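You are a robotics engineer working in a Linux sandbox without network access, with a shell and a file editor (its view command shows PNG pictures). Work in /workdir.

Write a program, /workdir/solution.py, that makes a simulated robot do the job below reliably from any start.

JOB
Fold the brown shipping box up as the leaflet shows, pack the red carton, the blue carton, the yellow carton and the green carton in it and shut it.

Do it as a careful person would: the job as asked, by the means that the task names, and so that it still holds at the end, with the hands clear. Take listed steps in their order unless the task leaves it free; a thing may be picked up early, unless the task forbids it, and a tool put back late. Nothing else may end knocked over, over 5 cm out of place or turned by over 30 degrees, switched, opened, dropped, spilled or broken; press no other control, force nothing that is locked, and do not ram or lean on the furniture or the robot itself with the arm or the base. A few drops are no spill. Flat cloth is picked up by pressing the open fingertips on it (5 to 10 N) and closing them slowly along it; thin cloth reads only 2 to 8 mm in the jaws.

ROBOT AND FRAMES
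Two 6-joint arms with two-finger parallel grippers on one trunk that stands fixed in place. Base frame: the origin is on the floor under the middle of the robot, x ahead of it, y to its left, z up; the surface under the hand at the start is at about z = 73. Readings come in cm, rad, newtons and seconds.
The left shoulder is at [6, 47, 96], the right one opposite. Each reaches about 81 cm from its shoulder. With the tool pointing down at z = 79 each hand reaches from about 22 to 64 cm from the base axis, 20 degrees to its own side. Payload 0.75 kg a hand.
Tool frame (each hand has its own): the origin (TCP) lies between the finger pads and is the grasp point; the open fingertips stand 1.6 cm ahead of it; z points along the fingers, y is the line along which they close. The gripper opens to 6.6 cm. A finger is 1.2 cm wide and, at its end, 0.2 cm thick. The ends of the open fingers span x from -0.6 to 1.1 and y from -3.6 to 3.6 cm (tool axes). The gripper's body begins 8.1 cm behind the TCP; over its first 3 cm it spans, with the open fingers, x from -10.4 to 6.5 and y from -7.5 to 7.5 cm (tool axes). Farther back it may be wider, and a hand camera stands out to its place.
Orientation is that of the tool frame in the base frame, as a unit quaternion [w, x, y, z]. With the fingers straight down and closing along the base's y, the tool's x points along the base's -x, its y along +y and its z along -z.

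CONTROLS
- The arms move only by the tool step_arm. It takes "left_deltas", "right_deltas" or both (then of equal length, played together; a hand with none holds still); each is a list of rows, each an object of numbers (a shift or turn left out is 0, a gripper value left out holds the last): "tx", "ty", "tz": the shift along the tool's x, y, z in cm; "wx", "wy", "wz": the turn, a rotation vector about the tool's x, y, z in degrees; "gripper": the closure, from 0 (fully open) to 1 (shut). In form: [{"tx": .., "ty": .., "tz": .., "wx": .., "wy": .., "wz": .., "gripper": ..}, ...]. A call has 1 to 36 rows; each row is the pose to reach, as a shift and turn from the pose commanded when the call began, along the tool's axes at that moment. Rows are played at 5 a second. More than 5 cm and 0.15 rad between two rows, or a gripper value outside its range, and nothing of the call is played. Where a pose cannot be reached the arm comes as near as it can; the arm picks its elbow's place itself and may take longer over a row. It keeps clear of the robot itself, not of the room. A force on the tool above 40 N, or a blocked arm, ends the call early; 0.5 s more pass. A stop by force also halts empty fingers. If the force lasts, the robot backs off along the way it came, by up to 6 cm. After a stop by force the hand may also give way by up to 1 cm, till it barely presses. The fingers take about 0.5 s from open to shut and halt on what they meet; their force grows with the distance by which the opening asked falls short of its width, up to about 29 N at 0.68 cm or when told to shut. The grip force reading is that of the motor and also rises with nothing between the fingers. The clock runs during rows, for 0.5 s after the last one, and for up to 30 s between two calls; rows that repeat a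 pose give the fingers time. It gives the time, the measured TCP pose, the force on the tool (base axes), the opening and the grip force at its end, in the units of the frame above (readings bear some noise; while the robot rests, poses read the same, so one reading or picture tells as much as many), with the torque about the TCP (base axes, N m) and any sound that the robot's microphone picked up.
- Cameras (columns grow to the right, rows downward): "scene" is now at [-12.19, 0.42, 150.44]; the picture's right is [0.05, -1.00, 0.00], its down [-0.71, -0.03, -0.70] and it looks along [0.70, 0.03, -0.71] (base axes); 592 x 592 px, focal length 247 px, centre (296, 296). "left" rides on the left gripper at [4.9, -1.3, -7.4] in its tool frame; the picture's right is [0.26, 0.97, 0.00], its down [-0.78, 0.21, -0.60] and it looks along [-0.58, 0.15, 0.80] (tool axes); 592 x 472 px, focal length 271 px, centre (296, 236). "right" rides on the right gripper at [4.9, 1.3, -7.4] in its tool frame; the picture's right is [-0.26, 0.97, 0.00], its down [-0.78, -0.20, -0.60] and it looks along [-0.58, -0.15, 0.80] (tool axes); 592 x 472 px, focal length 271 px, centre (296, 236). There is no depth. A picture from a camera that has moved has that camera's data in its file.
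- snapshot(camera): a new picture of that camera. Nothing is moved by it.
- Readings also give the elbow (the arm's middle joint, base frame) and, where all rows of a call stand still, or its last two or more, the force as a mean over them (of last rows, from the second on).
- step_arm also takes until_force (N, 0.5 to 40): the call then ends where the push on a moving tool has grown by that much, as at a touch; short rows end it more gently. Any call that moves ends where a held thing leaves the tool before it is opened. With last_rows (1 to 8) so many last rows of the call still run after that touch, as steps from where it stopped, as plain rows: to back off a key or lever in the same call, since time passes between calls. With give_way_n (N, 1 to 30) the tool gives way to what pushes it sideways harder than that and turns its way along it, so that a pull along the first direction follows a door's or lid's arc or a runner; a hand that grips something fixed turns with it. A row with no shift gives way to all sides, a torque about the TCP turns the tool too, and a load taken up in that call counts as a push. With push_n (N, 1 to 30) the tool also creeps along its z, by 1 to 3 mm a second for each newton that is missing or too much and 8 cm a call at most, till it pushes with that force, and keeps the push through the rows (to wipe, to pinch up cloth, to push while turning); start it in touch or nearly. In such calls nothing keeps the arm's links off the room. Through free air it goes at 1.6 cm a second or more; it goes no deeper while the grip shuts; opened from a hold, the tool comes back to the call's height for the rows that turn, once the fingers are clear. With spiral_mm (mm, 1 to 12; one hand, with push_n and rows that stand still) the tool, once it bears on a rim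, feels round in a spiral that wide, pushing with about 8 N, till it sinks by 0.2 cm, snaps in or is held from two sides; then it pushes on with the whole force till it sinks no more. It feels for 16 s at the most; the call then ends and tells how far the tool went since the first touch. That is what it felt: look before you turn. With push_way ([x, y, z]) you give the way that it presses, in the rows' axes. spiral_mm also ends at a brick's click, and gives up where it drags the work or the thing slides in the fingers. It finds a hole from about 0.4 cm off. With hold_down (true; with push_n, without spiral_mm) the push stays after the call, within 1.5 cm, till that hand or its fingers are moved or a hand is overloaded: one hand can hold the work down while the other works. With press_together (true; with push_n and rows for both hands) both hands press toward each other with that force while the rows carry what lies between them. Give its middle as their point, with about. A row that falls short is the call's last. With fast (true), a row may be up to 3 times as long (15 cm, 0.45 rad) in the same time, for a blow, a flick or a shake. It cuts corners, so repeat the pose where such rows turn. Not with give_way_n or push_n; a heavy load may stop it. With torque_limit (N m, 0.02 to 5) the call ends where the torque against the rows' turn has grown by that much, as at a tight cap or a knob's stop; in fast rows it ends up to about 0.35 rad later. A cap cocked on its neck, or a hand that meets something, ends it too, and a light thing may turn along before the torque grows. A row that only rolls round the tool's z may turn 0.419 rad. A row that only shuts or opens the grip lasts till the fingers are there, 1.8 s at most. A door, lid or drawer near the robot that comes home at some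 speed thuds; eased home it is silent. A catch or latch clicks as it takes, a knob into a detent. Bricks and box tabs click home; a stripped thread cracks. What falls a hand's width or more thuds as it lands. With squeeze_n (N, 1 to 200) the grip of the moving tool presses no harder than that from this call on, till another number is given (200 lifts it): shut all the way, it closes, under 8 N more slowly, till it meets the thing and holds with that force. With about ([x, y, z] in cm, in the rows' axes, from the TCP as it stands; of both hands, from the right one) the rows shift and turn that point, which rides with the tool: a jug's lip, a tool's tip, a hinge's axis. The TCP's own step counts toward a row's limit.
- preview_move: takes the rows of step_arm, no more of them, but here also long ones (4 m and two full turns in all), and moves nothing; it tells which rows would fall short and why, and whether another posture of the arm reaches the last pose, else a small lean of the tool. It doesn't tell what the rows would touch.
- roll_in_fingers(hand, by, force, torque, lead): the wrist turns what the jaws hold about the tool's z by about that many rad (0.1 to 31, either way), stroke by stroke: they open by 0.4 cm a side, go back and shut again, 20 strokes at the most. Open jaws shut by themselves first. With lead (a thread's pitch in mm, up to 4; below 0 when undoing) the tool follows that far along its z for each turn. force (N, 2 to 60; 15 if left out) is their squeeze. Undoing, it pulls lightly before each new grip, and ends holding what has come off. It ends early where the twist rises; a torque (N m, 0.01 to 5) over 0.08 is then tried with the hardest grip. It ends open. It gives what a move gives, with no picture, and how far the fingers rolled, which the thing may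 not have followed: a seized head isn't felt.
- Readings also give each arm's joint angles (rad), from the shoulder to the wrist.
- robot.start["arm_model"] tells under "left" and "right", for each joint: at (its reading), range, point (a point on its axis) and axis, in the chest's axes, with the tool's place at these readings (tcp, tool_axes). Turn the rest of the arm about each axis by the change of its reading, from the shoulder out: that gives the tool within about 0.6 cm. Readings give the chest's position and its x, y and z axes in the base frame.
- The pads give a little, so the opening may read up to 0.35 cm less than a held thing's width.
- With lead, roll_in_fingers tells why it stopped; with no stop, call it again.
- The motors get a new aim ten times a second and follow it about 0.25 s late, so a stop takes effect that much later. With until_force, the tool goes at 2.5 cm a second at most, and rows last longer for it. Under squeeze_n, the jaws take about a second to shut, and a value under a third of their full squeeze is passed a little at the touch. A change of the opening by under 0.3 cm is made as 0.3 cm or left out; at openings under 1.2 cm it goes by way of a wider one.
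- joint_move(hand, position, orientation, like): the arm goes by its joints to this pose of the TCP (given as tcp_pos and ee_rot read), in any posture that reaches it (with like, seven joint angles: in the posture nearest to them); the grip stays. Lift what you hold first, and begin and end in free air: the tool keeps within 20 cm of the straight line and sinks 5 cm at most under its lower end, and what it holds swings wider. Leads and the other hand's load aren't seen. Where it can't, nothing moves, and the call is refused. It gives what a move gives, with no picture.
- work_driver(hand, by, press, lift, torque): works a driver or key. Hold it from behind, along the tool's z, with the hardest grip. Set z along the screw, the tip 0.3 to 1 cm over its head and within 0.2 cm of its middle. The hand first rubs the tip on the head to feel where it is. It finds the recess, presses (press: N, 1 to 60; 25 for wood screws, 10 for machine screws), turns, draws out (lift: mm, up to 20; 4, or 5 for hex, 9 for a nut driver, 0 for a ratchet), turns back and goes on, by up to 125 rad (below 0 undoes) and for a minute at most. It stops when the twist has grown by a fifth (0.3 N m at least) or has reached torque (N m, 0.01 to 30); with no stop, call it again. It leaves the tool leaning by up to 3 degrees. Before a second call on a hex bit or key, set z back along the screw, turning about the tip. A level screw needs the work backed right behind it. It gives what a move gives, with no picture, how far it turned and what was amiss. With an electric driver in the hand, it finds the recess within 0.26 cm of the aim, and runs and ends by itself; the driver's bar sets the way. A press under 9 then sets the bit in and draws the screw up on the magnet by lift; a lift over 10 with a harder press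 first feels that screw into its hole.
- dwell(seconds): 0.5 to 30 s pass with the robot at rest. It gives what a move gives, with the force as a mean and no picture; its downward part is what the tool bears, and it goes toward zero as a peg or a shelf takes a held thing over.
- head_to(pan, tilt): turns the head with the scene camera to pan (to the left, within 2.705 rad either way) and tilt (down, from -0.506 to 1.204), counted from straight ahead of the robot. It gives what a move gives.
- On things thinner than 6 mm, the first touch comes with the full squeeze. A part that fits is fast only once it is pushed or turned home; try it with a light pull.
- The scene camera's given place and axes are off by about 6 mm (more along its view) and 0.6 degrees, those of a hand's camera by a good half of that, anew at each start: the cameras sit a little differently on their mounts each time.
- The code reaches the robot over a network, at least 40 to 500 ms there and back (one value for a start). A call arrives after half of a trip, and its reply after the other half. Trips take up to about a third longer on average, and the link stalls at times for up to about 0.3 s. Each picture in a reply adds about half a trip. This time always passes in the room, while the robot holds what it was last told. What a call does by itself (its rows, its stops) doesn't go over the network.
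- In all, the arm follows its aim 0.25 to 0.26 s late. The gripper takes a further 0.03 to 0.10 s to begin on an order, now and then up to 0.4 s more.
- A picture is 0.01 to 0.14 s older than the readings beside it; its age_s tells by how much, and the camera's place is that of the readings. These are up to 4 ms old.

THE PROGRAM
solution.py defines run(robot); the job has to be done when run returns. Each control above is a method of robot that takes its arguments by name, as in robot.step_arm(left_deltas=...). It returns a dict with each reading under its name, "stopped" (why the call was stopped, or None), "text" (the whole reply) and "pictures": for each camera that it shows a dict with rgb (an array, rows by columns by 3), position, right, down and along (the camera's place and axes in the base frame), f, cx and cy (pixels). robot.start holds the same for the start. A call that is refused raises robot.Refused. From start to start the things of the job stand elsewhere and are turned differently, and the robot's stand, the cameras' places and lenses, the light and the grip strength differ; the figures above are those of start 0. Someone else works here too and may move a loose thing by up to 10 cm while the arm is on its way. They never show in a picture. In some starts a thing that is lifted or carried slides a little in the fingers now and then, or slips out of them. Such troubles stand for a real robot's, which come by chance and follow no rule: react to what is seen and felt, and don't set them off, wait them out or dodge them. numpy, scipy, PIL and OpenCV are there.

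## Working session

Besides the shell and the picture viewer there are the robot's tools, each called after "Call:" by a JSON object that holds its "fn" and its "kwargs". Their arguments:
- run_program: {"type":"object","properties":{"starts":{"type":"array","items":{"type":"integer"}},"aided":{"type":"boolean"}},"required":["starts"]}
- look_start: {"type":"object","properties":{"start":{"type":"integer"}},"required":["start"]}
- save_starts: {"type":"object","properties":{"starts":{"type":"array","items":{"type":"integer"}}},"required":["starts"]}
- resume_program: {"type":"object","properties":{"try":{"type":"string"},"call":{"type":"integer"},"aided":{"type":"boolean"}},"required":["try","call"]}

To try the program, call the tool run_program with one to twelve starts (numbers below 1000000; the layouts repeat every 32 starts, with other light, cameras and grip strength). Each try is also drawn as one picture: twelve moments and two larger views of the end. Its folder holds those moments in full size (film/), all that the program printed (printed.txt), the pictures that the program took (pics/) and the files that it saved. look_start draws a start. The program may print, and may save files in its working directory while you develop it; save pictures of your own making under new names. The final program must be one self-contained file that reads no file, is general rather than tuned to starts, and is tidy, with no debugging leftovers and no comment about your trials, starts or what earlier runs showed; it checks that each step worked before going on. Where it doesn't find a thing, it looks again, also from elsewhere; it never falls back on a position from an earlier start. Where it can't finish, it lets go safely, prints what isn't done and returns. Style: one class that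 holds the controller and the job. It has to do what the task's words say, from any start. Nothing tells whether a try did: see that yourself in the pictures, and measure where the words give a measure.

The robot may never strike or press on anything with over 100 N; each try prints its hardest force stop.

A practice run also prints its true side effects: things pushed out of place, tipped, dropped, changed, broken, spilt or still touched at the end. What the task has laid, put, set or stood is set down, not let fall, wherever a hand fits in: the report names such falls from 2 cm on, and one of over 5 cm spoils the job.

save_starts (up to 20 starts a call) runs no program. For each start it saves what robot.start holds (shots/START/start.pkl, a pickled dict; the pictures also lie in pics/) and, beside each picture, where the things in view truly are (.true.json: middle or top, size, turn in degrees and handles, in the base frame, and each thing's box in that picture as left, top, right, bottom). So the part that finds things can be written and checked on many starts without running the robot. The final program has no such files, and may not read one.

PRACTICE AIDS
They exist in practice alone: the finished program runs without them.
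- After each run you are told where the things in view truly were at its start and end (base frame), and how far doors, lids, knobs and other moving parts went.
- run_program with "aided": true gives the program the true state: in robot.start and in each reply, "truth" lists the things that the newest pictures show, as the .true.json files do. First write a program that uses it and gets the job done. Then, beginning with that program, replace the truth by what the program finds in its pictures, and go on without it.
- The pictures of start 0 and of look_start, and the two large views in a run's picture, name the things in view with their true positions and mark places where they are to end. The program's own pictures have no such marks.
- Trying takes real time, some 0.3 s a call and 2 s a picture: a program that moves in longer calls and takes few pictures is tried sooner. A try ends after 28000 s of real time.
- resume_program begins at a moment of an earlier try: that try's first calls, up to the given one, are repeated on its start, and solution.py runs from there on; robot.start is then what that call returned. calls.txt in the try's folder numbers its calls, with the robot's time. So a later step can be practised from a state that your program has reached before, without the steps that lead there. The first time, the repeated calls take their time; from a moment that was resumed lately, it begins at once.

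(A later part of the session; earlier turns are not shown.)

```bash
            return np.linalg.norm(place - here[:2]) + 200 * (1 - bare) + 20 * max(0, 12 - crowd)

        places = [np.array([x, y * left]) for x in range(32, 53, 2) for y in range(36, 56, 2)]
        return np.array([*min((place for place in places if not self.in_the_way(place, 1.5)), key=cost), here[2]])

    def make_room(self):
        """Moves the cartons out of the area that the folding needs."""
        self.find_cartons(CARTONS)
        for name in sorted(CARTONS, key=lambda name: -abs(self.cartons[name][1])):
            self.until(f"moving the {name} carton aside", lambda: not self.in_the_way(self.cartons[name]),
                       lambda: self.move_carton(name, self.free_place(name)))

    def is_packed(self, name):
        """Whether the carton lies in the box, clear of the wings and the flap."""
        (origin, axes), (length, width, _), (x, y, yaw) = self.box_frame(), CARTONS[name], self.cartons[name]
        corners = prism(whole([(length / 2, -width / 2), (length / 2, width / 2)]), 0) @ about(Z, yaw).T
        return (abs((corners + [x, y, TABLE] - origin) @ axes)[:, :2] < (8.2, 6.2)).all()

    def pack(self):
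        def step():
            self.bring(PACK_SPOT, 2)
            self.let_go(*HANDS)
            self.observe("scene")
            origin, axes = self.box_frame()
            x, left = SLOTS[name]
            row = -self.mirror * left
            slot, outside = origin + axes @ [x, 2.8 * row, 0], np.array([x, 13 * row, 0])
            self.move_carton(name, np.array([*slot[:2], bearing(*axes[:2, 0])]), CARD, (origin + axes @ outside)[:2])

        self.let_go(*HANDS)
        self.find_cartons(CARTONS)
        for name in CARTONS:
            self.until(f"packing the {name} carton", partial(self.is_packed, name), step)

    # Shutting

    def on_lid(self, panel, y, z, **angles):
        rotation, shift = panel_frames(self.angles(**angles))[panel]
        return rotation @ [0, y, z] + shift

    def stand_lid_up(self):
        """Sweeps the lid over the box with a fingertip, which creases it, and lets it spring back upright."""
        def finger(style, back, lid, reach):
            point = self.on_lid("lid", 12.95 + reach, -0.5, **{"back wall": back, "lid": lid})
            under = np.array([0, -0.52, -2.04]) * (reach == LID)
            return posed(point + under, np.array([0, -0.67, -0.74]), X, style, 0)

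        def sweep(style):
            poses = [finger(style, *station) for station in (
                (10, 0, LID), (30, 0, LID), (50, 0, LID), (68, 0, LID), (80, 10, 11), (88, 20, 8), (90, 35, 7),
                (90, 48, 7), (90, 58, 7), (90, 66, 7))]
            return [moved(poses[0], 3 * Y + 6 * Z), moved(poses[0], 3 * Y + Z), *poses]

        def hold(style):
            pose = posed(np.array([0, -7.8 + 0.55, 5.1]), -Z, -Y, style, 5)
            return [moved(pose, 4 * Z - 2 * Y), moved(pose, 0.5 * Z), pose, pressed(pose, 20)]

        self.hold_front(PACK_SPOT)
        self.survey(self.rear, "back wall", y=14)
        style = self.approach(self.rear, sweep, styles(0, 15, -15))
        poses, grip = sweep(style), self.aimed(self.fore)
        self.go(self.fore, pressed(grip, 0), swung(pressed(grip, 3), -8.3 * Y, X, 8), swing=0.03)
        self.go(self.rear, *poses[1:3])
        self.move({self.fore: [pressed(grip, 0), grip], self.rear: poses[3:4]}, swing=0.03)
        self.expect("back wall", 28, 2)
        self.let_go(self.fore)
        self.go(self.fore, *hold(self.approach(self.fore, hold, styles(45, 38, 30), 0.15)), step=1)
        self.go(self.rear, *poses[4:], step=1)
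        self.expect("back wall", 50)
        self.expect("lid", 36)
        self.go(self.rear, *poses[-2:5:-1], finger(style, 60, 30, 11), finger(style, 45, 25, 13), step=1.2)
        self.go(self.rear, moved(self.aimed(self.rear), 5 * Y + 2 * Z))
        self.let_go(*HANDS)
        self.survey_lid()

    def survey_lid(self):
        """Measures the back wall and the lid from the side."""
        self.loosen(PLACE, (0.6, 0.6, 2))
        self.observe("scene", "back wall", "lid")
        self.take_view(self.fore, np.array([0, 5, 6]), np.array([14, -14, 30]), (X - Y, -Y, X))
        if not self.observe(self.fore, "back wall", "lid"):
            raise RuntimeError("the lid is not seen")
        self.park(self.fore)

    def tuck_lid(self):
        """The fore hand takes the lid's front corner in its jaws, draws it down and tucks the flap in."""
        def corner(style, back, lid, behind, tilt, gap=JAW, down=0):
            c, s = cos_sin(tilt)
            point = self.on_lid("lid", 28.25 - behind, 0, **{"back wall": back, "lid": lid})
            return posed(point - (Y * c + Z * s) * gap / 2, Y * s - Z * c, X, style, gap, -down * Z)

        def tucking(style, lid, flap, reach=2.3, off=0.0):
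            angles = {"back wall": 90, "lid": lid, "flap": flap}
            across = self.on_lid("lid", 24.25, 0, **angles) - self.on_lid("flap", 28.25 + reach, -off, **angles)
            pose = corner(style, 90, lid, 4, bearing(*across[1:]), min(JAW, np.linalg.norm(across)))
            return pose._replace(push=max(0, flap - 71) / 12 * Y)

        def way(style):
            back, lid = self.angle("back wall"), self.angle("lid")
            start = moved(corner(style, back, lid, 2, 0), 1.2 * Y)
            return [moved(start, 5 * Z), start,
                    *(moved(corner(style, *station), -lead * Y) for *station, lead in (
                        (65, 42, 2.3, 0, 0), (78, 50, 2.8, 0, 0.3), (87, 58, 3.4, 3, 0.6), (90, 66, 4, 8, 0.6))),
                    tucking(style, 70, 112), tucking(style, 80, 112)]

        def backstop(style, off=0, up=0, force=0):
            return posed(np.array([0, 8.3 + 0.8 + off, 3.2 + up]), -Z, Y, style, 5, -force * Y)

        self.bring(SHUT_SPOT, 1.5)
        self.let_go(*HANDS)
        style = self.approach(self.fore, way, styles(0, 12))
        self.go(self.fore, *way(style)[:-2], step=1.2)
        self.expect("back wall", 86)
        self.expect("lid", 68)
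        behind = partial(backstop, self.choose(self.rear, lambda style: [backstop(style, 3, 4), backstop(style)],
                                               styles(45, 55, 25), 0.15))
        self.travel(self.rear, behind(3, 4))
        self.go(self.rear, behind(1), behind(), step=0.8)
        self.go(self.fore, tucking(style, 69, 71, 2.8, 0.3), step=0.6)
        flaps = 85, 100, 112
        self.move({self.fore: [tucking(style, 70, flap) for flap in flaps],
                   self.rear: [behind(force=(flap - 71) / 12) for flap in flaps]}, step=0.3, swing=0.04)
        self.go(self.fore, tucking(style, 75, 112), tucking(style, 80, 112), step=0.4)
        self.move({self.fore: [corner(style, 90, 80, 4, 12, JAW, 3)], self.rear: [behind()]}, step=0.5)
        self.go(self.fore, corner(style, 90, 85, 4, 6, JAW, 5), *[corner(style, 90, 90, 4, 3, JAW, 12)] * 4, step=0.5)
        self.move({self.fore: [corner(style, 90, 90, 4, 3), moved(corner(style, 90, 90, 4, 3), 6 * Z)],
                   self.rear: [behind(3, 4)]}, step=0.8)
        for name in ("back wall", "lid", "flap"):
            self.expect(name, 89, 3)
        self.let_go(*HANDS)
        self.wait(3)
        self.survey_lid()

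    # The job

    def fold_side_walls(self):
        self.raise_side_wall("near wall", FLAT_SPOT, self.start_near_wall)
        self.raise_side_wall("far wall", WALL_SPOT, self.start_far_wall)

    def fold_ears(self):
        for name in ("near front ear", "far front ear", "near back ear", "far back ear"):
            self.until(f"folding the {name}", lambda: self.angle(name) > 70, partial(self.twist_ear, name), name)

    def fold_lid_panels(self):
        for name in FOLD_SPOTS:
            self.until(f"folding the {name}", lambda: self.angle(name) > 50, partial(self.fold_in_air, name),
                       "back wall", name)
        for name in ("near wing", "far wing"):
            self.until(f"bending the {name} in", lambda: self.angle(name) > 86, partial(self.overfold_wing, name),
                       "back wall", name)

    def shut(self):
        def slope():
            return self.angle("back wall") + self.angle("lid")

        self.until("shutting the lid", lambda: slope() > 174,
                   lambda: self.stand_lid_up() if slope() < 65 else self.tuck_lid(), "back wall", "lid", tries=6)

    def stages(self):
        return [("finding the box", self.calibrate), ("making room", self.make_room),
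                ("raising the side walls", self.fold_side_walls), ("folding the ears in", self.fold_ears),
                ("rolling the front wall", self.close_front), ("folding the wings and the flap", self.fold_lid_panels),
                ("packing the cartons", self.pack), ("shutting the lid", self.shut)]

    def work(self):
        stages = self.stages()
        try:
            while stages:
                stages[0][1]()
                stages.pop(0)
            print("The box is folded, packed and shut.")
        except RuntimeError as trouble:
            print(f"Stopped, as {trouble}. Not done: {', '.join(name for name, _ in stages)}.")
        for hand in HANDS:
            try:
                self.let_go(hand)
            except RuntimeError as trouble:
                print(f"The {hand} hand could not be cleared away: {trouble}.")


def run(robot):
    BoxPacker(robot).work()
E
python3 - <<'E'
import re
s=open('/workdir/src/1head.py').read()
s=s.replace('''TABLE_COLOUR =''','''SLOTS = {"red": (-3.4, 1), "blue": (3.0, 1), "yellow": (-4.3, -1), "green": (3.5, -1)}  # X, and the row's side
TABLE_COLOUR =''')
s=s.replace('''# Where each unknown stands''','''# Places (x, y, yaw) of the box at which the arms can reach what they work on
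FLAT_SPOT = np.array([42.5, 3, 180])
WALL_SPOT = np.array([39, 6.5, 180])
EAR_SPOT = np.array([37.3, 0.6, 177])
FRONT_SPOT = np.array([39, 2, 178])
LID_SPOT = np.array([40, 9, 176])
FOLD_SPOTS = {"far wing": np.array([40, 6, 155]), "near wing": np.array([46, 5, 180]), "flap": np.array([40, 4, 182])}
PACK_SPOT = np.array([40, 4, 182])
SHUT_SPOT = np.array([39.7, 14.7, 183])

# Where each unknown stands''')
s=s.replace('"back": Panel','"back wall": Panel').replace('Panel("back"','Panel("back wall"').replace("        self.packed = set()\n","")
open('/workdir/src/1head.py','w').write(s)
s=open('/workdir/src/6lid.py').read()
s=s.replace('self.expect("back", 26)','self.expect("back wall", 26)')
s=s.replace('''                return self.by_faces(name, 0, style, *rest, back=0, **{"lid": 0}) if slope is None else \\
                    self.by_faces(name, 0, style, *rest, **{"back wall": slope, "lid": 0})''','''                return self.by_faces(name, 0, style, *rest, **{"back wall": slope, "lid": 0})''')
open('/workdir/src/6lid.py','w').write(s)
E
sed -i 's/"back wall"/"back"/g' src/*.py && sed -i 's/\*\*{"back": slope, "lid": 0}/back=slope, lid=0/; s/\*\*{"back": back, "lid": lid}/back=back, lid=lid/g; s/gap=0, aside=0, back=0, \*\*changed/gap=0, aside=0, away=0, **changed/; s/moved(pose, -back \* pose.tool/moved(pose, -away * pose.tool/' src/6lid.py && python3 build.py && python3 -c "import final" && wc final.py
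cat > v11.py <<'E'
from v6 import *
rows=[]
for s in range(32):
    d=BoxPacker(R(s)); begin(d); T={t['name'].split()[0]:t for t in json.load(open(f'shots/{s}/pics/000_scene.true.json'))['things'] if 'carton' in t['name']}
    b=json.load(open(f'shots/{s}/pics/000_scene.true.json'))['things'][0]; o=f'{s:2d}'; t0=time.time()
    for c in ('scene',*HANDS):
        sh=d.develop(c,d.robot.start['pictures'][c])
        if c!='scene': d.match_fingers(sh); d.accept(d.match_box(sh,d.search(sh,d.state,9,range(-12,13,3))[1]))
        o+=' |'
        for k in CARTONS:
            q,p=d.spot_carton(sh,k)
            if p is None: o+=' -' ; continue
            e=np.linalg.norm(p[:2]-T[k]['centre'][:2]-err(d,b)[:2]) if k in T else -1; m=90 if k=='red' else 180
            o+=f" {k[0]}{q*100:.0f}:{e:.1f}/{(p[2]-T[k]['yaw']+m/2)%m-m/2 if k in T else 0:.0f}"
    gap=min([np.linalg.norm(np.subtract(T[a]['centre'],T[c]['centre'])) for a,c in(('red','blue'),('yellow','green')) if a in T and c in T] or [0])
    print(o,f'  d{gap:.0f}')
E
python3 v11.py
```

```text
 1596  9649 81676 final.py
 0 | r82:0.6/-11 b89:0.8/4 y92:0.3/-2 g64:1.4/6 | r94:0.7/-1 b94:1.1/-0 - - | - - y93:0.1/1 -   d14
 1 | r73:0.6/12 b88:0.7/-4 y86:0.5/-1 g42:1.5/-28 | - b95:0.2/-0 - - | - - - -   d12
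 2 | r87:0.8/-10 b64:1.0/16 y92:0.7/3 g50:1.3/3 | r92:1.1/4 b91:0.9/3 - - | - - y52:1.6/-47 -   d14
 3 | r84:0.5/3 b86:0.4/-4 y87:0.3/3 g65:0.6/-1 | r51:2.2/8 b97:0.5/0 - - | r88:0.6/-0 - y94:0.4/0 g96:0.1/0   d11
 4 | r83:0.6/8 b74:0.6/-5 y89:0.2/-1 g86:0.4/-3 | r92:0.3/4 b52:1.9/-17 - - | - - y92:0.1/-3 g92:0.3/2   d13
 5 | r81:0.6/13 b86:0.5/-3 y87:0.3/2 - | r96:0.5/-0 b94:0.7/-1 - - | - - y94:0.2/-1 g93:0.4/-1   d16
 6 | r87:0.4/6 b89:0.6/1 y89:0.3/-2 g46:2.1/27 | r90:0.5/-0 b97:0.5/1 - - | - - y90:0.1/-1 g70:0.9/-8   d13
 7 | r86:0.7/-5 b87:0.8/2 y91:0.8/-2 - | r95:0.7/-0 b95:0.9/-2 - - | - - y89:0.6/-2 g79:0.5/-0   d10
 8 | r88:0.5/3 b91:0.4/-3 y88:0.5/5 - | r83:0.8/5 b95:0.3/3 - - | - - y95:0.6/0 -   d13
 9 | r85:0.6/8 b84:0.5/10 y88:0.2/1 g64:0.7/13 | r96:0.6/-2 b97:0.4/-0 - - | - - y96:0.3/1 -   d25
10 | r91:0.5/-4 b90:0.7/0 y91:0.4/2 g76:0.3/-3 | r95:0.5/0 b91:0.5/-5 - - | - - y57:1.9/74 g94:0.2/-1   d10
11 | r93:0.5/-0 b93:0.4/-1 y91:0.3/3 g58:0.3/1 | r98:0.5/-0 b95:0.4/-1 - - | - - y95:0.3/0 g96:0.3/1   d8
12 | r83:0.2/3 b84:0.5/-8 y87:0.8/3 g61:1.0/29 | r69:0.4/4 b93:0.6/0 - - | - - y91:0.8/3 g97:0.6/0   d19
13 | r88:0.6/-1 b86:1.0/-6 y77:0.7/44 - | r94:0.8/1 - - - | - - y90:0.4/1 g67:0.1/-6   d10
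14 | r87:0.6/-10 b86:0.6/-9 y93:0.3/-0 - | r96:0.6/-1 - - - | - - y96:0.2/-1 -   d10
15 | r88:0.7/-6 b85:0.6/5 y84:0.2/-1 g49:0.5/3 | r79:0.9/1 b96:0.6/-0 - - | - - y91:0.1/1 g53:0.3/-0   d9
16 | r85:0.4/-7 b90:0.5/-4 y90:0.4/-1 g60:0.5/-4 | r97:0.4/1 b96:0.1/1 - - | - - - -   d11
17 | r86:0.8/-5 b86:0.8/6 y88:0.4/1 g52:0.6/-7 | r97:0.6/0 b89:0.8/3 - - | - - y89:0.3/-1 -   d18
18 | r77:0.7/-15 b78:0.9/19 y88:0.4/1 - | r96:0.5/1 b74:1.5/-61 - - | - - - g88:0.5/-2   d22
19 | r87:0.8/2 b46:1.8/86 y84:0.2/2 g64:0.2/-2 | r94:0.7/2 b90:0.7/-2 - - | - - - g95:0.2/1   d9
20 | r85:0.3/-4 - y87:0.1/-5 - | r96:0.6/1 b96:0.5/1 - - | - - y89:0.1/3 -   d13
21 | r88:0.6/-8 b66:0.7/-3 y90:0.4/-2 - | r97:0.6/1 - - - | - - y93:0.3/1 g49:0.6/2   d13
22 | r82:0.8/16 b88:0.7/0 y67:1.9/21 g66:0.7/-2 | r97:0.4/0 b95:0.3/-2 - - | - - y94:0.6/-1 g95:0.4/0   d12
23 | r83:0.5/-11 b77:1.3/25 y93:0.4/6 - | r51:0.5/-1 b95:0.6/-2 - - | - - - g89:0.7/0   d15
24 | r84:0.6/12 b90:0.7/6 y87:0.3/-5 g87:0.4/-3 | r94:0.6/-1 b94:0.8/-0 - - | - - - g88:0.3/-2   d9
25 | r88:1.1/2 b87:0.7/5 y89:0.6/-2 - | r96:0.7/0 b97:0.5/1 - - | - - y95:0.5/0 g60:1.6/-24   d24
26 | r85:0.3/9 b92:0.4/4 y92:0.3/-2 g84:0.2/2 | r97:0.5/2 b95:0.6/0 - - | - - y95:0.5/0 g91:0.8/0   d9
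27 | r90:0.7/-1 - y88:0.5/-4 - | r97:0.5/0 b95:0.7/-3 - - | - - - g93:0.5/-2   d14
28 | r66:0.6/10 b82:0.5/-6 y90:0.5/4 - | r93:0.5/1 b94:0.5/1 - - | - - y94:0.5/-0 g92:0.3/0   d22
29 | r78:0.7/-17 b76:1.2/-32 y89:0.6/-2 g55:0.7/5 | - b95:0.5/0 - - | - - y93:0.3/-0 g66:0.3/-0   d18
30 | - b85:0.6/-7 y88:0.3/-6 g49:0.6/4 | r91:0.8/-4 - - - | - - y89:0.2/3 -   d18
31 | r83:1.0/10 b90:0.8/3 y85:0.5/7 - | r94:0.8/-1 b82:0.7/1 - - | - - y91:0.5/2 g79:0.8/-10   d20
```

```bash
cd /workdir && ls && cat build.py && wc -l src/*.py && cat src/1head.py src/2arm.py
```

```text
__pycache__
build.py
core.py
dev.py
dry.py
final.py
geo.py
job.py
job2.py
job_old.py
kin.py
lib.py
model.py
mont.py
pics
pnp.pkl
runs
s1.py
s2.py
shots
solution.py
src
start0
summ.py
t1.py
t10.py
t11.py
t2.py
t3.py
t4.py
t5.py
t6.py
t7.py
t8.py
t9.py
v1.py
v10.py
v11.py
v2.py
v3.py
v4.py
v5.py
v6.py
v7.py
v8.py
v9.py
vis0.py
import glob
open('/workdir/final.py','w').write(''.join(open(f).read() for f in sorted(glob.glob('/workdir/src/*.py'))))
  234 src/1head.py
  264 src/2arm.py
  228 src/3eye.py
  162 src/4look.py
  403 src/5fold.py
  305 src/6lid.py
 1596 total
"""Folds a flat shipping box up, packs four cartons in it and shuts it.

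Lengths are in cm and angles in degrees, but for those of the joints. Poses are given in the box's
frame: its origin is on the table under the middle of the box's floor, X points to the side wall
nearer to the robot, Y to the lid and Z up. The frame is a mirrored one where the lid lies to the
robot's left, so the same moves serve either way. The "fore" hand is the one at the front wall, the
"rear" hand the one at the lid.

One Kalman filter holds the errors of the joint readings and camera mounts, the box's place and the
angle of each crease. It is fed with the outline of the card against the table.
"""
import re
from collections import namedtuple
from functools import partial
from types import SimpleNamespace

import cv2
import numpy as np
from scipy.optimize import minimize
from scipy.spatial import cKDTree
from scipy.spatial.transform import Rotation

X, Y, Z = np.eye(3)
TABLE = 73.0
HANDS = ("left", "right")
JOINTS = [0, 1, 3, 4, 5, 6]
JAW = 6.6
TIP = np.array([0.43, 0, 1.6])  # middle of the fingers' ends in the tool frame
TIP_HALF_WIDTH = 0.55
LEAD_UP = np.array([3, 10, 9, 4, 2, 4]) / 1000  # rad by which a joint trails its command, either way
LEAD_DOWN = np.array([-3, -28, -7, -4, -5, -4]) / 1000
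STIFFNESS = np.array([200, 270, 270, 60, 75, 40])  # N m per rad

Pose = namedtuple("Pose", "tip tool gap push", defaults=(JAW, np.zeros(3)))
Panel = namedtuple("Panel", "parent hinge out pieces")


def unit(vector):
    return np.asarray(vector) / np.linalg.norm(vector)


def cos_sin(degrees):
    return np.cos(np.radians(degrees)), np.sin(np.radians(degrees))


def bearing(x, y):
    return np.degrees(np.arctan2(y, x))


def turn(vector):
    """The rotation matrix of a rotation vector."""
    angle = np.sqrt(vector @ vector)
    if angle < 1e-12:
        return np.eye(3)
    x, y, z = vector / angle
    skew = np.array([[0, -z, y], [z, 0, -x], [-y, x, 0]])
    return np.eye(3) + np.sin(angle) * skew + (1 - np.cos(angle)) * (skew @ skew)


def about(axis, degrees):
    return turn(unit(axis) * np.radians(degrees))


def spin(start, end):
    """The rotation vector from one set of axes to another, along the first."""
    return Rotation.from_matrix(start.T @ end).as_rotvec()


def frame(z, x):
    z = unit(z)
    x = unit(x - z * (x @ z))
    return np.column_stack([x, np.cross(z, x), z])


def twist(axis, point):
    return np.concatenate([axis, np.cross(point, axis)], axis=-1)


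def posed(point, along, side, style, gap=JAW, push=np.zeros(3)):
    """Fingers that reach along one direction to a point and close across it and the side direction.

    style is (lean, flip): the hand leans toward the side, and has its camera there if flip is 1.
    """
    c, s = cos_sin(style[0])
    tool = frame(along * c - side * s, style[1] * (side * c + along * s))
    return Pose(point - along * TIP_HALF_WIDTH * abs(s), tool, gap, push)


def jaw(hinge, out, side, style, x, z, tilt, gap, down=0, inward=0, squeeze=0, finger=1):
    """Jaws across a crease, the outer (1) or inner (-1) fingertip x outside it and z above it."""
    c, s = cos_sin(tilt)
    point = hinge + out * x + Z * z - finger * (out * c + Z * s) * gap / 2
    return posed(point, out * s - Z * c, side, style, max(0, gap - squeeze), -down * Z - inward * out)


def moved(pose, shift):
    return pose._replace(tip=pose.tip + shift)


def swung(pose, point, axis, degrees):
    rotation = about(axis, degrees)
    return pose._replace(tip=point + rotation @ (pose.tip - point), tool=rotation @ pose.tool)


def pressed(pose, force):
    return pose._replace(push=-force * Z)


def between(start, end, share):
    tool = start.tool @ turn(share * spin(start.tool, end.tool))
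    tip, gap, push = (a + share * (b - a) for a, b in
                      ((start.tip, end.tip), (start.gap, end.gap), (start.push, end.push)))
    return Pose(tip, tool, gap, push)


def styles(*leans, flips=(1, -1)):
    return [(lean, flip) for lean in leans for flip in flips]


def block(x, y, depth):
    spans = [np.linspace(a, b, int(abs(b - a) / 1.6) + 2) for a, b in (x, y, (-depth[0], -depth[1]))]
    grid = np.array(np.meshgrid(*spans)).reshape(3, -1).T
    return grid[((grid == grid.min(0)) | (grid == grid.max(0))).any(1)]


BODY = np.vstack([block((-3.4, 2.6), (-7.5, 7.5), (9, 11.5)), block((-10.8, 2.6), (-3.2, 3.2), (11, 16)),
                  block((2.6, 6.1), (-3, 3), (8.5, 11.5)), block((-3.7, 2.9), (-3.3, 3.3), (16, 24))])
FINGER = np.array([[i * (TIP_HALF_WIDTH + 0.31 * min(d, 7)), j * (0.2 + 0.38 * min(d, 7)), -d]
                   for d in np.arange(0, 9, 0.8) for i in (-1, 0, 1) for j in (0, 1)])
FINGER_OUTLINE = np.array([[1.12, 1.35, -3], [0.52, 0, 0], [-0.52, 0, 0], [-1.51, 0.26, -3]])


def hull(pose):
    """Points on the outside of a gripper."""
    finger = FINGER + pose.gap / 2 * Y
    return pose.tip + np.vstack([finger, finger * [1, -1, 1], BODY]) @ pose.tool.T


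def mirrored(outline):
    return [(-x, y) for x, y in outline[::-1]]


def whole(half):
    return half + mirrored(half)


CARD = 0.3
HALF_LENGTH, HALF_WIDTH, WALL, LID, FLAP, WING = 9.65, 8.15, 4.78, 15.3, 3.95, 3.8
TAB = [(3.5, -17.9), (3.7, -18.25), (6.8, -18.25), (7, -17.9)]
PANELS = {
    "floor": Panel(None, (0, 0), None, [whole([(9.65, -8.15), (9.65, 8.15)])]),
    "front": Panel("floor", (0, -8.15), -Y, [whole([(9.8, -12.95), (9.8, -8.15)])]),
    "top": Panel("front", (0, -12.95), -Y, [whole([(9.3, -13.65), (9.3, -12.95)])]),
    "inner": Panel("top", (0, -13.65), -Y, [whole([(9.05, -17.95), (9.3, -13.65)]), TAB, mirrored(TAB)]),
    "back": Panel("floor", (0, 8.15), Y, [whole([(9.8, 8.15), (9.8, 12.95)])]),
    "lid": Panel("back", (0, 12.95), Y, [whole([(9.2, 12.95), (9.2, 28.25)])]),
    "flap": Panel("lid", (0, 28.25), Y, [whole([(8.6, 28.25), (7.45, 32.2)])]),
    "near wall": Panel("floor", (9.65, 0), X, [[(9.65, -7.8), (14.43, -7.8), (14.43, 7.8), (9.65, 7.8)]]),
    "near front ear": Panel("near wall", (12, -7.8), -Y,
                            [[(10, -7.8), (10, -13.52), (13.2, -13.52), (14.22, -11.55), (14.25, -7.8)]]),
    "near back ear": Panel("near wall", (12, 7.8), Y,
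                           [[(14.25, 7.8), (14.25, 11.4), (13.15, 13.35), (10, 13.35), (10, 7.8)]]),
    "near wing": Panel("lid", (9.2, 21.5), X, [[(9.2, 13.3), (9.7, 13.6), (10.6, 14.3), (11.5, 15.3),
                                                (12.3, 16.6), (13, 18.05), (13, 26.1), (9.2, 27.7)]]),
}
PANELS.update({
    name.replace("near", "far"): Panel(p.parent.replace("near", "far"), (-p.hinge[0], p.hinge[1]),
                                       p.out * [-1, 1, 1], [mirrored(p.pieces[0])])
    for name, p in PANELS.items() if "near" in name})
CREASES = list(PANELS)[1:]


def panel_frames(angles):
    """For each panel, the rotation and shift that take it from the flat blank to where it stands."""
    frames = {"floor": (np.eye(3), np.zeros(3))}
    for name in CREASES:
        panel = PANELS[name]
        rotation, shift = frames[panel.parent]
        hinge, fold = np.array([*panel.hinge, CARD / 2]), about(np.cross(panel.out, Z), angles[name])
        frames[name] = rotation @ fold, shift + rotation @ (hinge - fold @ hinge)
    return frames


def lineage(name):
    return [name] + lineage(PANELS[name].parent) if name != "floor" else []


def prism(outline, height):
    return np.array([(x, y, z) for z in (0, height) for x, y in outline], float)


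CARTONS = {"red": (4.4, 4.4, 2.4), "blue": (5.6, 3.8, 2.4), "yellow": (6.0, 3.4, 1.8), "green": (7.8, 2.8, 2.2)}
SLOTS = {"red": (-3.4, 1), "blue": (3.0, 1), "yellow": (-4.3, -1), "green": (3.5, -1)}  # X, and the row's side
TABLE_COLOUR = np.array([0.85, 1, 0.87])

# Places (x, y, yaw) of the box at which the arms can reach what they work on
FLAT_SPOT = np.array([42.5, 3, 180])
WALL_SPOT = np.array([39, 6.5, 180])
EAR_SPOT = np.array([37.3, 0.6, 177])
FRONT_SPOT = np.array([39, 2, 178])
LID_SPOT = np.array([40, 9, 176])
FOLD_SPOTS = {"far wing": np.array([40, 6, 155]), "near wing": np.array([46, 5, 180]), "flap": np.array([40, 4, 182])}
PACK_SPOT = np.array([40, 4, 182])
SHUT_SPOT = np.array([39.7, 14.7, 183])

# Where each unknown stands in the filter's state
OFFSET = {"left": slice(0, 6), "right": slice(6, 12)}
MOUNT = {"left": slice(12, 18), "right": slice(18, 24), "scene": slice(24, 30)}
JITTER = slice(30, 36)
PLACE = slice(36, 39)
ANGLE = {name: 39 + k for k, name in enumerate(CREASES)}
FIRST_DOUBT = np.array([0.05] * 12 + ([0.25, 0.25, 0.45] + [0.005] * 3) * 2 + [0.5, 0.5, 0.9] + [0.01] * 3
                       + [0.04] * 3 + [0.0015] * 3 + [20, 20, 50] + [0.3] * len(CREASES))


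class BoxPacker:
    """The controller and the job."""

    def __init__(self, robot):
        self.robot = robot
        self.reading = robot.start
        self.state = np.zeros(len(FIRST_DOUBT))
        self.spread = np.diag(FIRST_DOUBT ** 2)
        self.mirror, self.fore, self.rear = 1, "left", "right"
        self.model = {hand: self.arm_model(hand) for hand in HANDS}
        self.sent = {hand: self.read_pose(hand) for hand in HANDS}
        self.aim = {hand: self.joints(hand) for hand in HANDS}
        self.gap = {hand: self.width(hand) for hand in HANDS}
        self.push = {hand: np.zeros(3) for hand in HANDS}
        self.heading = {hand: np.zeros(6) for hand in HANDS}
        self.mount = {hand: self.camera_mount(hand) for hand in HANDS}
        self.balance = {name: self.white_balance(picture) for name, picture in robot.start["pictures"].items()}
        self.holding = {}
        self.cartons = {}

    # Readings and frames

    def read_pose(self, hand):
        w, x, y, z = self.reading[hand + "_ee_rot"]
        return np.array(self.reading[hand + "_tcp_pos"]), Rotation.from_quat([x, y, z, w]).as_matrix()

    def joints(self, hand):
        return np.array(self.reading[hand + "_joint angles"])[JOINTS]

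    def width(self, hand):
        return self.reading[hand + "_gripper_width"]

    def other(self, hand):
        return HANDS[hand == "left"]

    def own_side(self, hand):
        return -Y if hand == self.fore else Y

    def angle(self, name):
        return self.state[ANGLE[name]]

    def angles(self, **changed):
        return {name: self.angle(name) for name in CREASES} | changed

    def box_frame(self, place=None):
        """Origin and axes of the box's frame; a place is (x, y, yaw) as if the lid lay to the right."""
        x, y, yaw = self.state[PLACE] if place is None else place
        return np.array([x, self.mirror * y, TABLE]), about(Z, yaw) * [[1], [self.mirror], [1]]

    def to_base(self, pose, place=None):
        origin, axes = self.box_frame(place)
        return Pose(origin + axes @ pose.tip, axes @ pose.tool * [1, self.mirror, 1], pose.gap, axes @ pose.push)

    def to_box(self, pose):
        origin, axes = self.box_frame()
        return Pose((pose.tip - origin) @ axes, axes.T @ pose.tool * [1, self.mirror, 1], pose.gap, pose.push @ axes)

    def aimed(self, hand):
        tip, tool = self.forward(hand, self.aim[hand] + self.state[OFFSET[hand]])[:2]
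        return self.to_box(Pose(tip, tool, self.gap[hand], self.push[hand]))

    def reached(self, hand):
        tip, tool = self.forward(hand, self.joints(hand) + self.state[OFFSET[hand]])[:2]
        return self.to_box(Pose(tip, tool, self.width(hand)))

    # Kinematics, in the base frame

    def arm_model(self, hand):
        given, chest = self.robot.start["arm_model"][hand], np.array(self.robot.start["chest position"])
        tool = Rotation.from_matrix(np.array(given["tool_axes"]).T).as_matrix()
        return SimpleNamespace(
            at=np.array(given["at"])[JOINTS], range=np.array(given["range"])[JOINTS],
            points=np.array(given["point"])[JOINTS] + chest, axes=[unit(given["axis"][j]) for j in JOINTS],
            tip=np.array(given["tcp"]) + chest + tool @ TIP, tool=tool)

    def forward(self, hand, q):
        """The fingertips' place, the tool's axes and the Jacobian."""
        model, rotation, shift, axes, points = self.model[hand], np.eye(3), np.zeros(3), [], []
        for axis, point, angle in zip(model.axes, model.points, q - model.at):
            axes.append(rotation @ axis)
            points.append(rotation @ point + shift)
            rotation = rotation @ turn(axis * angle)
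            shift = points[-1] - rotation @ point
        tip = rotation @ model.tip + shift
        return tip, rotation @ model.tool, np.hstack([np.cross(axes, tip - np.array(points)), axes]).T

    def limits(self, hand):
        low, high = (self.model[hand].range + self.state[OFFSET[hand], None] + [0.04, -0.04]).T
        low[2], low[4] = 0.25, 0.05  # off the straight elbow and the straight wrist
        return low, high

    def inverse(self, hand, pose, q):
        """Joint angles near q for a pose, and their slack, which is below 0 where it is out of reach."""
        low, high = self.limits(hand)
        weight = np.array([1, 1, 1, 10, 10, 10])
        for _ in range(30):
            tip, tool, jacobian = self.forward(hand, q)
            error = np.concatenate([pose.tip - tip, tool @ spin(tool, pose.tool)]) * weight
            if np.linalg.norm(error) < 0.01:
                return q, min((q - low).min(), (high - q).min())
            jacobian = jacobian * weight[:, None]
            step = np.linalg.solve(jacobian.T @ jacobian + 0.1 * np.eye(6), jacobian.T @ error)
            q = np.clip(q + step * min(1, 0.4 / abs(step).max()), low, high)
        return q, -np.linalg.norm(error)

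    def posture(self, hand, pose):
        model, found = self.model[hand], []
        wrist, home = pose.tip - 21 * pose.tool[:, 2] - model.points[0], model.points[4] - model.points[0]
        waist = model.at[0] + np.radians(bearing(*wrist[:2]) - bearing(*home[:2])) * model.axes[0][2]
        for forearm in (0, 1.3, -1.3):
            q = np.array([waist, 0.7, 1.4, forearm, 1.0, 0])
            x = self.forward(hand, q)[1].T @ pose.tool[:, 0]
            q[5] = np.arctan2(x[1], x[0]) * np.sign(model.axes[5] @ model.tool[:, 2])
            found.append(self.inverse(hand, pose, q))
            if found[-1][1] >= 0:
                break
        return max(found, key=lambda result: result[1])

    def trunk_gap(self, hand, q, gap):
        """How far the gripper keeps from the robot's trunk, by the readings that the robot goes by."""
        points = hull(Pose(*self.forward(hand, q - self.state[OFFSET[hand]])[:2], gap))
        return np.maximum(points[:, 0] - 18, points[:, 2] - 83.2).min()

    # Moving

    def room(self, hand, way, neighbour=None):
        """The least slack along a way: in the joints, and to the trunk, the table and the other hand."""
        way = [self.to_base(pose) for pose in way]
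        others = cKDTree(hull(self.to_base(neighbour or self.aimed(self.other(hand)))))
        q, least = self.posture(hand, way[0])
        for start, end in zip(way[:1] + way, way):
            count = 1 + int(max(np.linalg.norm(end.tip - start.tip) / 4,
                                np.linalg.norm(spin(start.tool, end.tool)) / 0.2))
            for k in range(count):
                if least < 0:
                    return least
                pose = between(start, end, (k + 1) / count)
                q, slack = self.inverse(hand, pose, q)
                points = hull(pose)
                least = min(least, slack, self.trunk_gap(hand, q, pose.gap) / 3,
                            (points[-len(BODY):, 2].min() - TABLE) / 3,
                            (others.query(points, distance_upper_bound=6)[0].min() - 1.5) / 8)
        return least

    def choose(self, hand, way, options, enough=0.2, neighbour=None):
        """The first option whose way leaves enough room, else the roomiest."""
        rooms = []
        for option in options:
            rooms.append(self.room(hand, way(option), neighbour))
            if rooms[-1] > enough:
                break
        if max(rooms) < 0:
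            raise RuntimeError(f"the {hand} hand has no room")
        return options[int(np.argmax(rooms))]

    def move(self, ways, step=2.2, swing=0.1, **options):
        """Takes each hand in straight lines through its poses, both in step."""
        last = {hand: self.aimed(hand) for hand in ways}
        q = {hand: self.aim[hand] + self.state[OFFSET[hand]] for hand in ways}
        rows = {hand: [] for hand in ways}
        for k in range(max(map(len, ways.values()))):
            goal = {hand: way[min(k, len(way) - 1)] for hand, way in ways.items()}
            count = 1 + int(max(max(np.linalg.norm(goal[hand].tip - last[hand].tip) / step,
                                    np.linalg.norm(spin(last[hand].tool, goal[hand].tool)) / swing,
                                    np.linalg.norm(goal[hand].push - last[hand].push) / 5) for hand in ways) - 1e-3)
            for hand in ways:
                for j in range(count):
                    pose = self.to_base(between(last[hand], goal[hand], (j + 1) / count))
                    q[hand], slack = self.inverse(hand, pose, q[hand])
                    if slack < -0.4:
                        raise RuntimeError(f"the {hand} hand cannot reach that far")
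                    rows[hand].append((q[hand], 0 if goal[hand].gap == 0 and pose.gap < 0.8 else pose.gap, pose.push))
            last = goal
        self.play(rows, **options)

    def go(self, hand, *way, **options):
        self.move({hand: list(way)}, **options)

    def command(self, hand, q, gap, push):
        """The TCP pose to ask for: ahead of the joints' friction, and as far beyond as the push needs."""
        aim = q - self.state[OFFSET[hand]]
        self.heading[hand] = np.clip(self.heading[hand] + (aim - self.aim[hand]) / 0.002, -1, 1)
        self.aim[hand], self.gap[hand], self.push[hand] = aim, gap, push
        lead = (LEAD_UP + LEAD_DOWN + self.heading[hand] * (LEAD_UP - LEAD_DOWN)) / 2
        bend = push @ self.forward(hand, q)[2][:3] / 100 / STIFFNESS
        tip, tool = self.forward(hand, aim + lead + bend)[:2]
        return Pose(tip - tool @ TIP, tool, gap)

    def delta(self, hand, pose):
        place, tool = self.sent[hand]
        closure = np.clip(round(20 - 20 * pose.gap / JAW) / 20, 0, 1)
        values = [*(pose.tip - place) @ tool, *np.degrees(spin(tool, pose.tool)), closure]
        return dict(zip(("tx", "ty", "tz", "wx", "wy", "wz", "gripper"), map(float, values)))

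    def play(self, rows, **options):
        """Sends rows of (joint angles, gap, push). Card that slips out of the jaws is no reason to stop."""
        queue = {hand: [self.command(hand, *row) for row in way] for hand, way in rows.items()}
        while any(queue.values()):
            deltas = {hand + "_deltas": [self.delta(hand, pose) for pose in way[:36]] for hand, way in queue.items()}
            try:
                self.reading = self.robot.step_arm(**deltas, **options)
            except self.robot.Refused as refusal:
                self.halt(f"a move was refused: {refusal}")
            stop = self.reading["stopped"] or ""
            if "left the tool" in stop:
                done, count = int(re.search(r"row (\d+)", stop).group(1)) - 1, max(map(len, queue.values()))
                for hand in HANDS:
                    rest = queue.get(hand, [Pose(*self.sent[hand], self.gap[hand])] * count)[done:]
                    self.sent[hand] = self.read_pose(hand)
                    queue[hand] = [between(Pose(*self.sent[hand], rest[0].gap), rest[0], 0.5)] + rest
            elif stop or "out of reach" in self.reading["text"]:
                self.sent = {hand: self.read_pose(hand) for hand in HANDS}
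                self.halt(stop or "a pose was out of reach")
            else:
                self.sent.update({hand: way[:36][-1][:2] for hand, way in queue.items()})
                queue = {hand: way[36:] for hand, way in queue.items()}

    def halt(self, reason):
        for hand in HANDS:
            self.aim[hand], self.push[hand] = self.joints(hand), np.zeros(3)
        raise RuntimeError(reason)

    def wait(self, seconds):
        self.reading = self.robot.dwell(seconds=seconds)

    def arc(self, hand, start, end):
        """Rows that go by the joints from one pose to another, and not below the line between them."""
        start, end = self.to_base(start), self.to_base(end)
        first, reach = self.inverse(hand, start, self.aim[hand] + self.state[OFFSET[hand]])
        final, slack = self.posture(hand, end)
        if min(reach, slack) < -0.2:
            return []
        rows, last = [], start
        for share in np.linspace(0, 1, 161)[1:]:
            q, line = first + share * (final - first), between(start, end, share)
            pose = Pose(*self.forward(hand, q)[:2])
            if (share == 1 or np.linalg.norm(pose.tip - last.tip) > 2.8
                    or np.linalg.norm(spin(last.tool, pose.tool)) > 0.1):
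                last = pose
                q = self.inverse(hand, moved(pose, max(0, line.tip[2] - pose.tip[2]) * Z), q)[0]
                rows.append((q, line.gap, np.zeros(3)))
        return rows

    def card_points(self):
        origin, axes = self.box_frame()
        points = []
        for name, (rotation, shift) in panel_frames(self.angles()).items():
            corners = prism(PANELS[name].pieces[0], CARD)
            (x0, y0, _), (x1, y1, _) = corners.min(0), corners.max(0)
            points.append(block((x0, x1), (y0, y1), (0, -CARD)) @ rotation.T + shift)
        return origin + np.vstack(points) @ axes.T

    def travel(self, hand, goal):
        """Goes through free air to a pose, on the lowest level that clears the box and the other hand."""
        obstacles = cKDTree(np.vstack([self.card_points(), hull(self.to_base(self.aimed(self.other(hand))))]))

        def clearance(q, gap, _):
            points = hull(Pose(*self.forward(hand, q)[:2], gap))
            return min(obstacles.query(points, distance_upper_bound=5)[0].min(), self.trunk_gap(hand, q, gap) + 1.5,
                       points[-len(BODY):, 2].min() - TABLE, 2.5)

        here, routes = pressed(self.aimed(hand), 0), []
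        for level in (8, 12, 17, 23, 29):
            start, end = (moved(pose, max(0, level - pose.tip[2]) * Z) for pose in (here, goal))
            rows = self.arc(hand, start, end)
            if rows:
                routes.append((min(clearance(*row) for row in rows), start, rows))
                if routes[-1][0] >= 2.5:
                    break
        if not routes:
            raise RuntimeError(f"the {hand} hand finds no way")
        _, start, rows = max(routes, key=lambda route: route[0])
        if start.tip[2] > here.tip[2] + 0.5:
            self.go(hand, start)
        self.play({hand: rows + rows[-1:]}, squeeze_n=200)
        if np.linalg.norm(self.aimed(hand).tip - goal.tip) > 0.1:
            self.go(hand, goal)

    def park(self, hand):
        left = 1 if hand == "left" else -1
        goal = self.to_box(Pose(np.array([30, 33 * left, TABLE + 19]), frame(-Z, left * Y)))
        if np.linalg.norm(self.aimed(hand).tip - goal.tip) > 3:
            self.travel(hand, goal)
```

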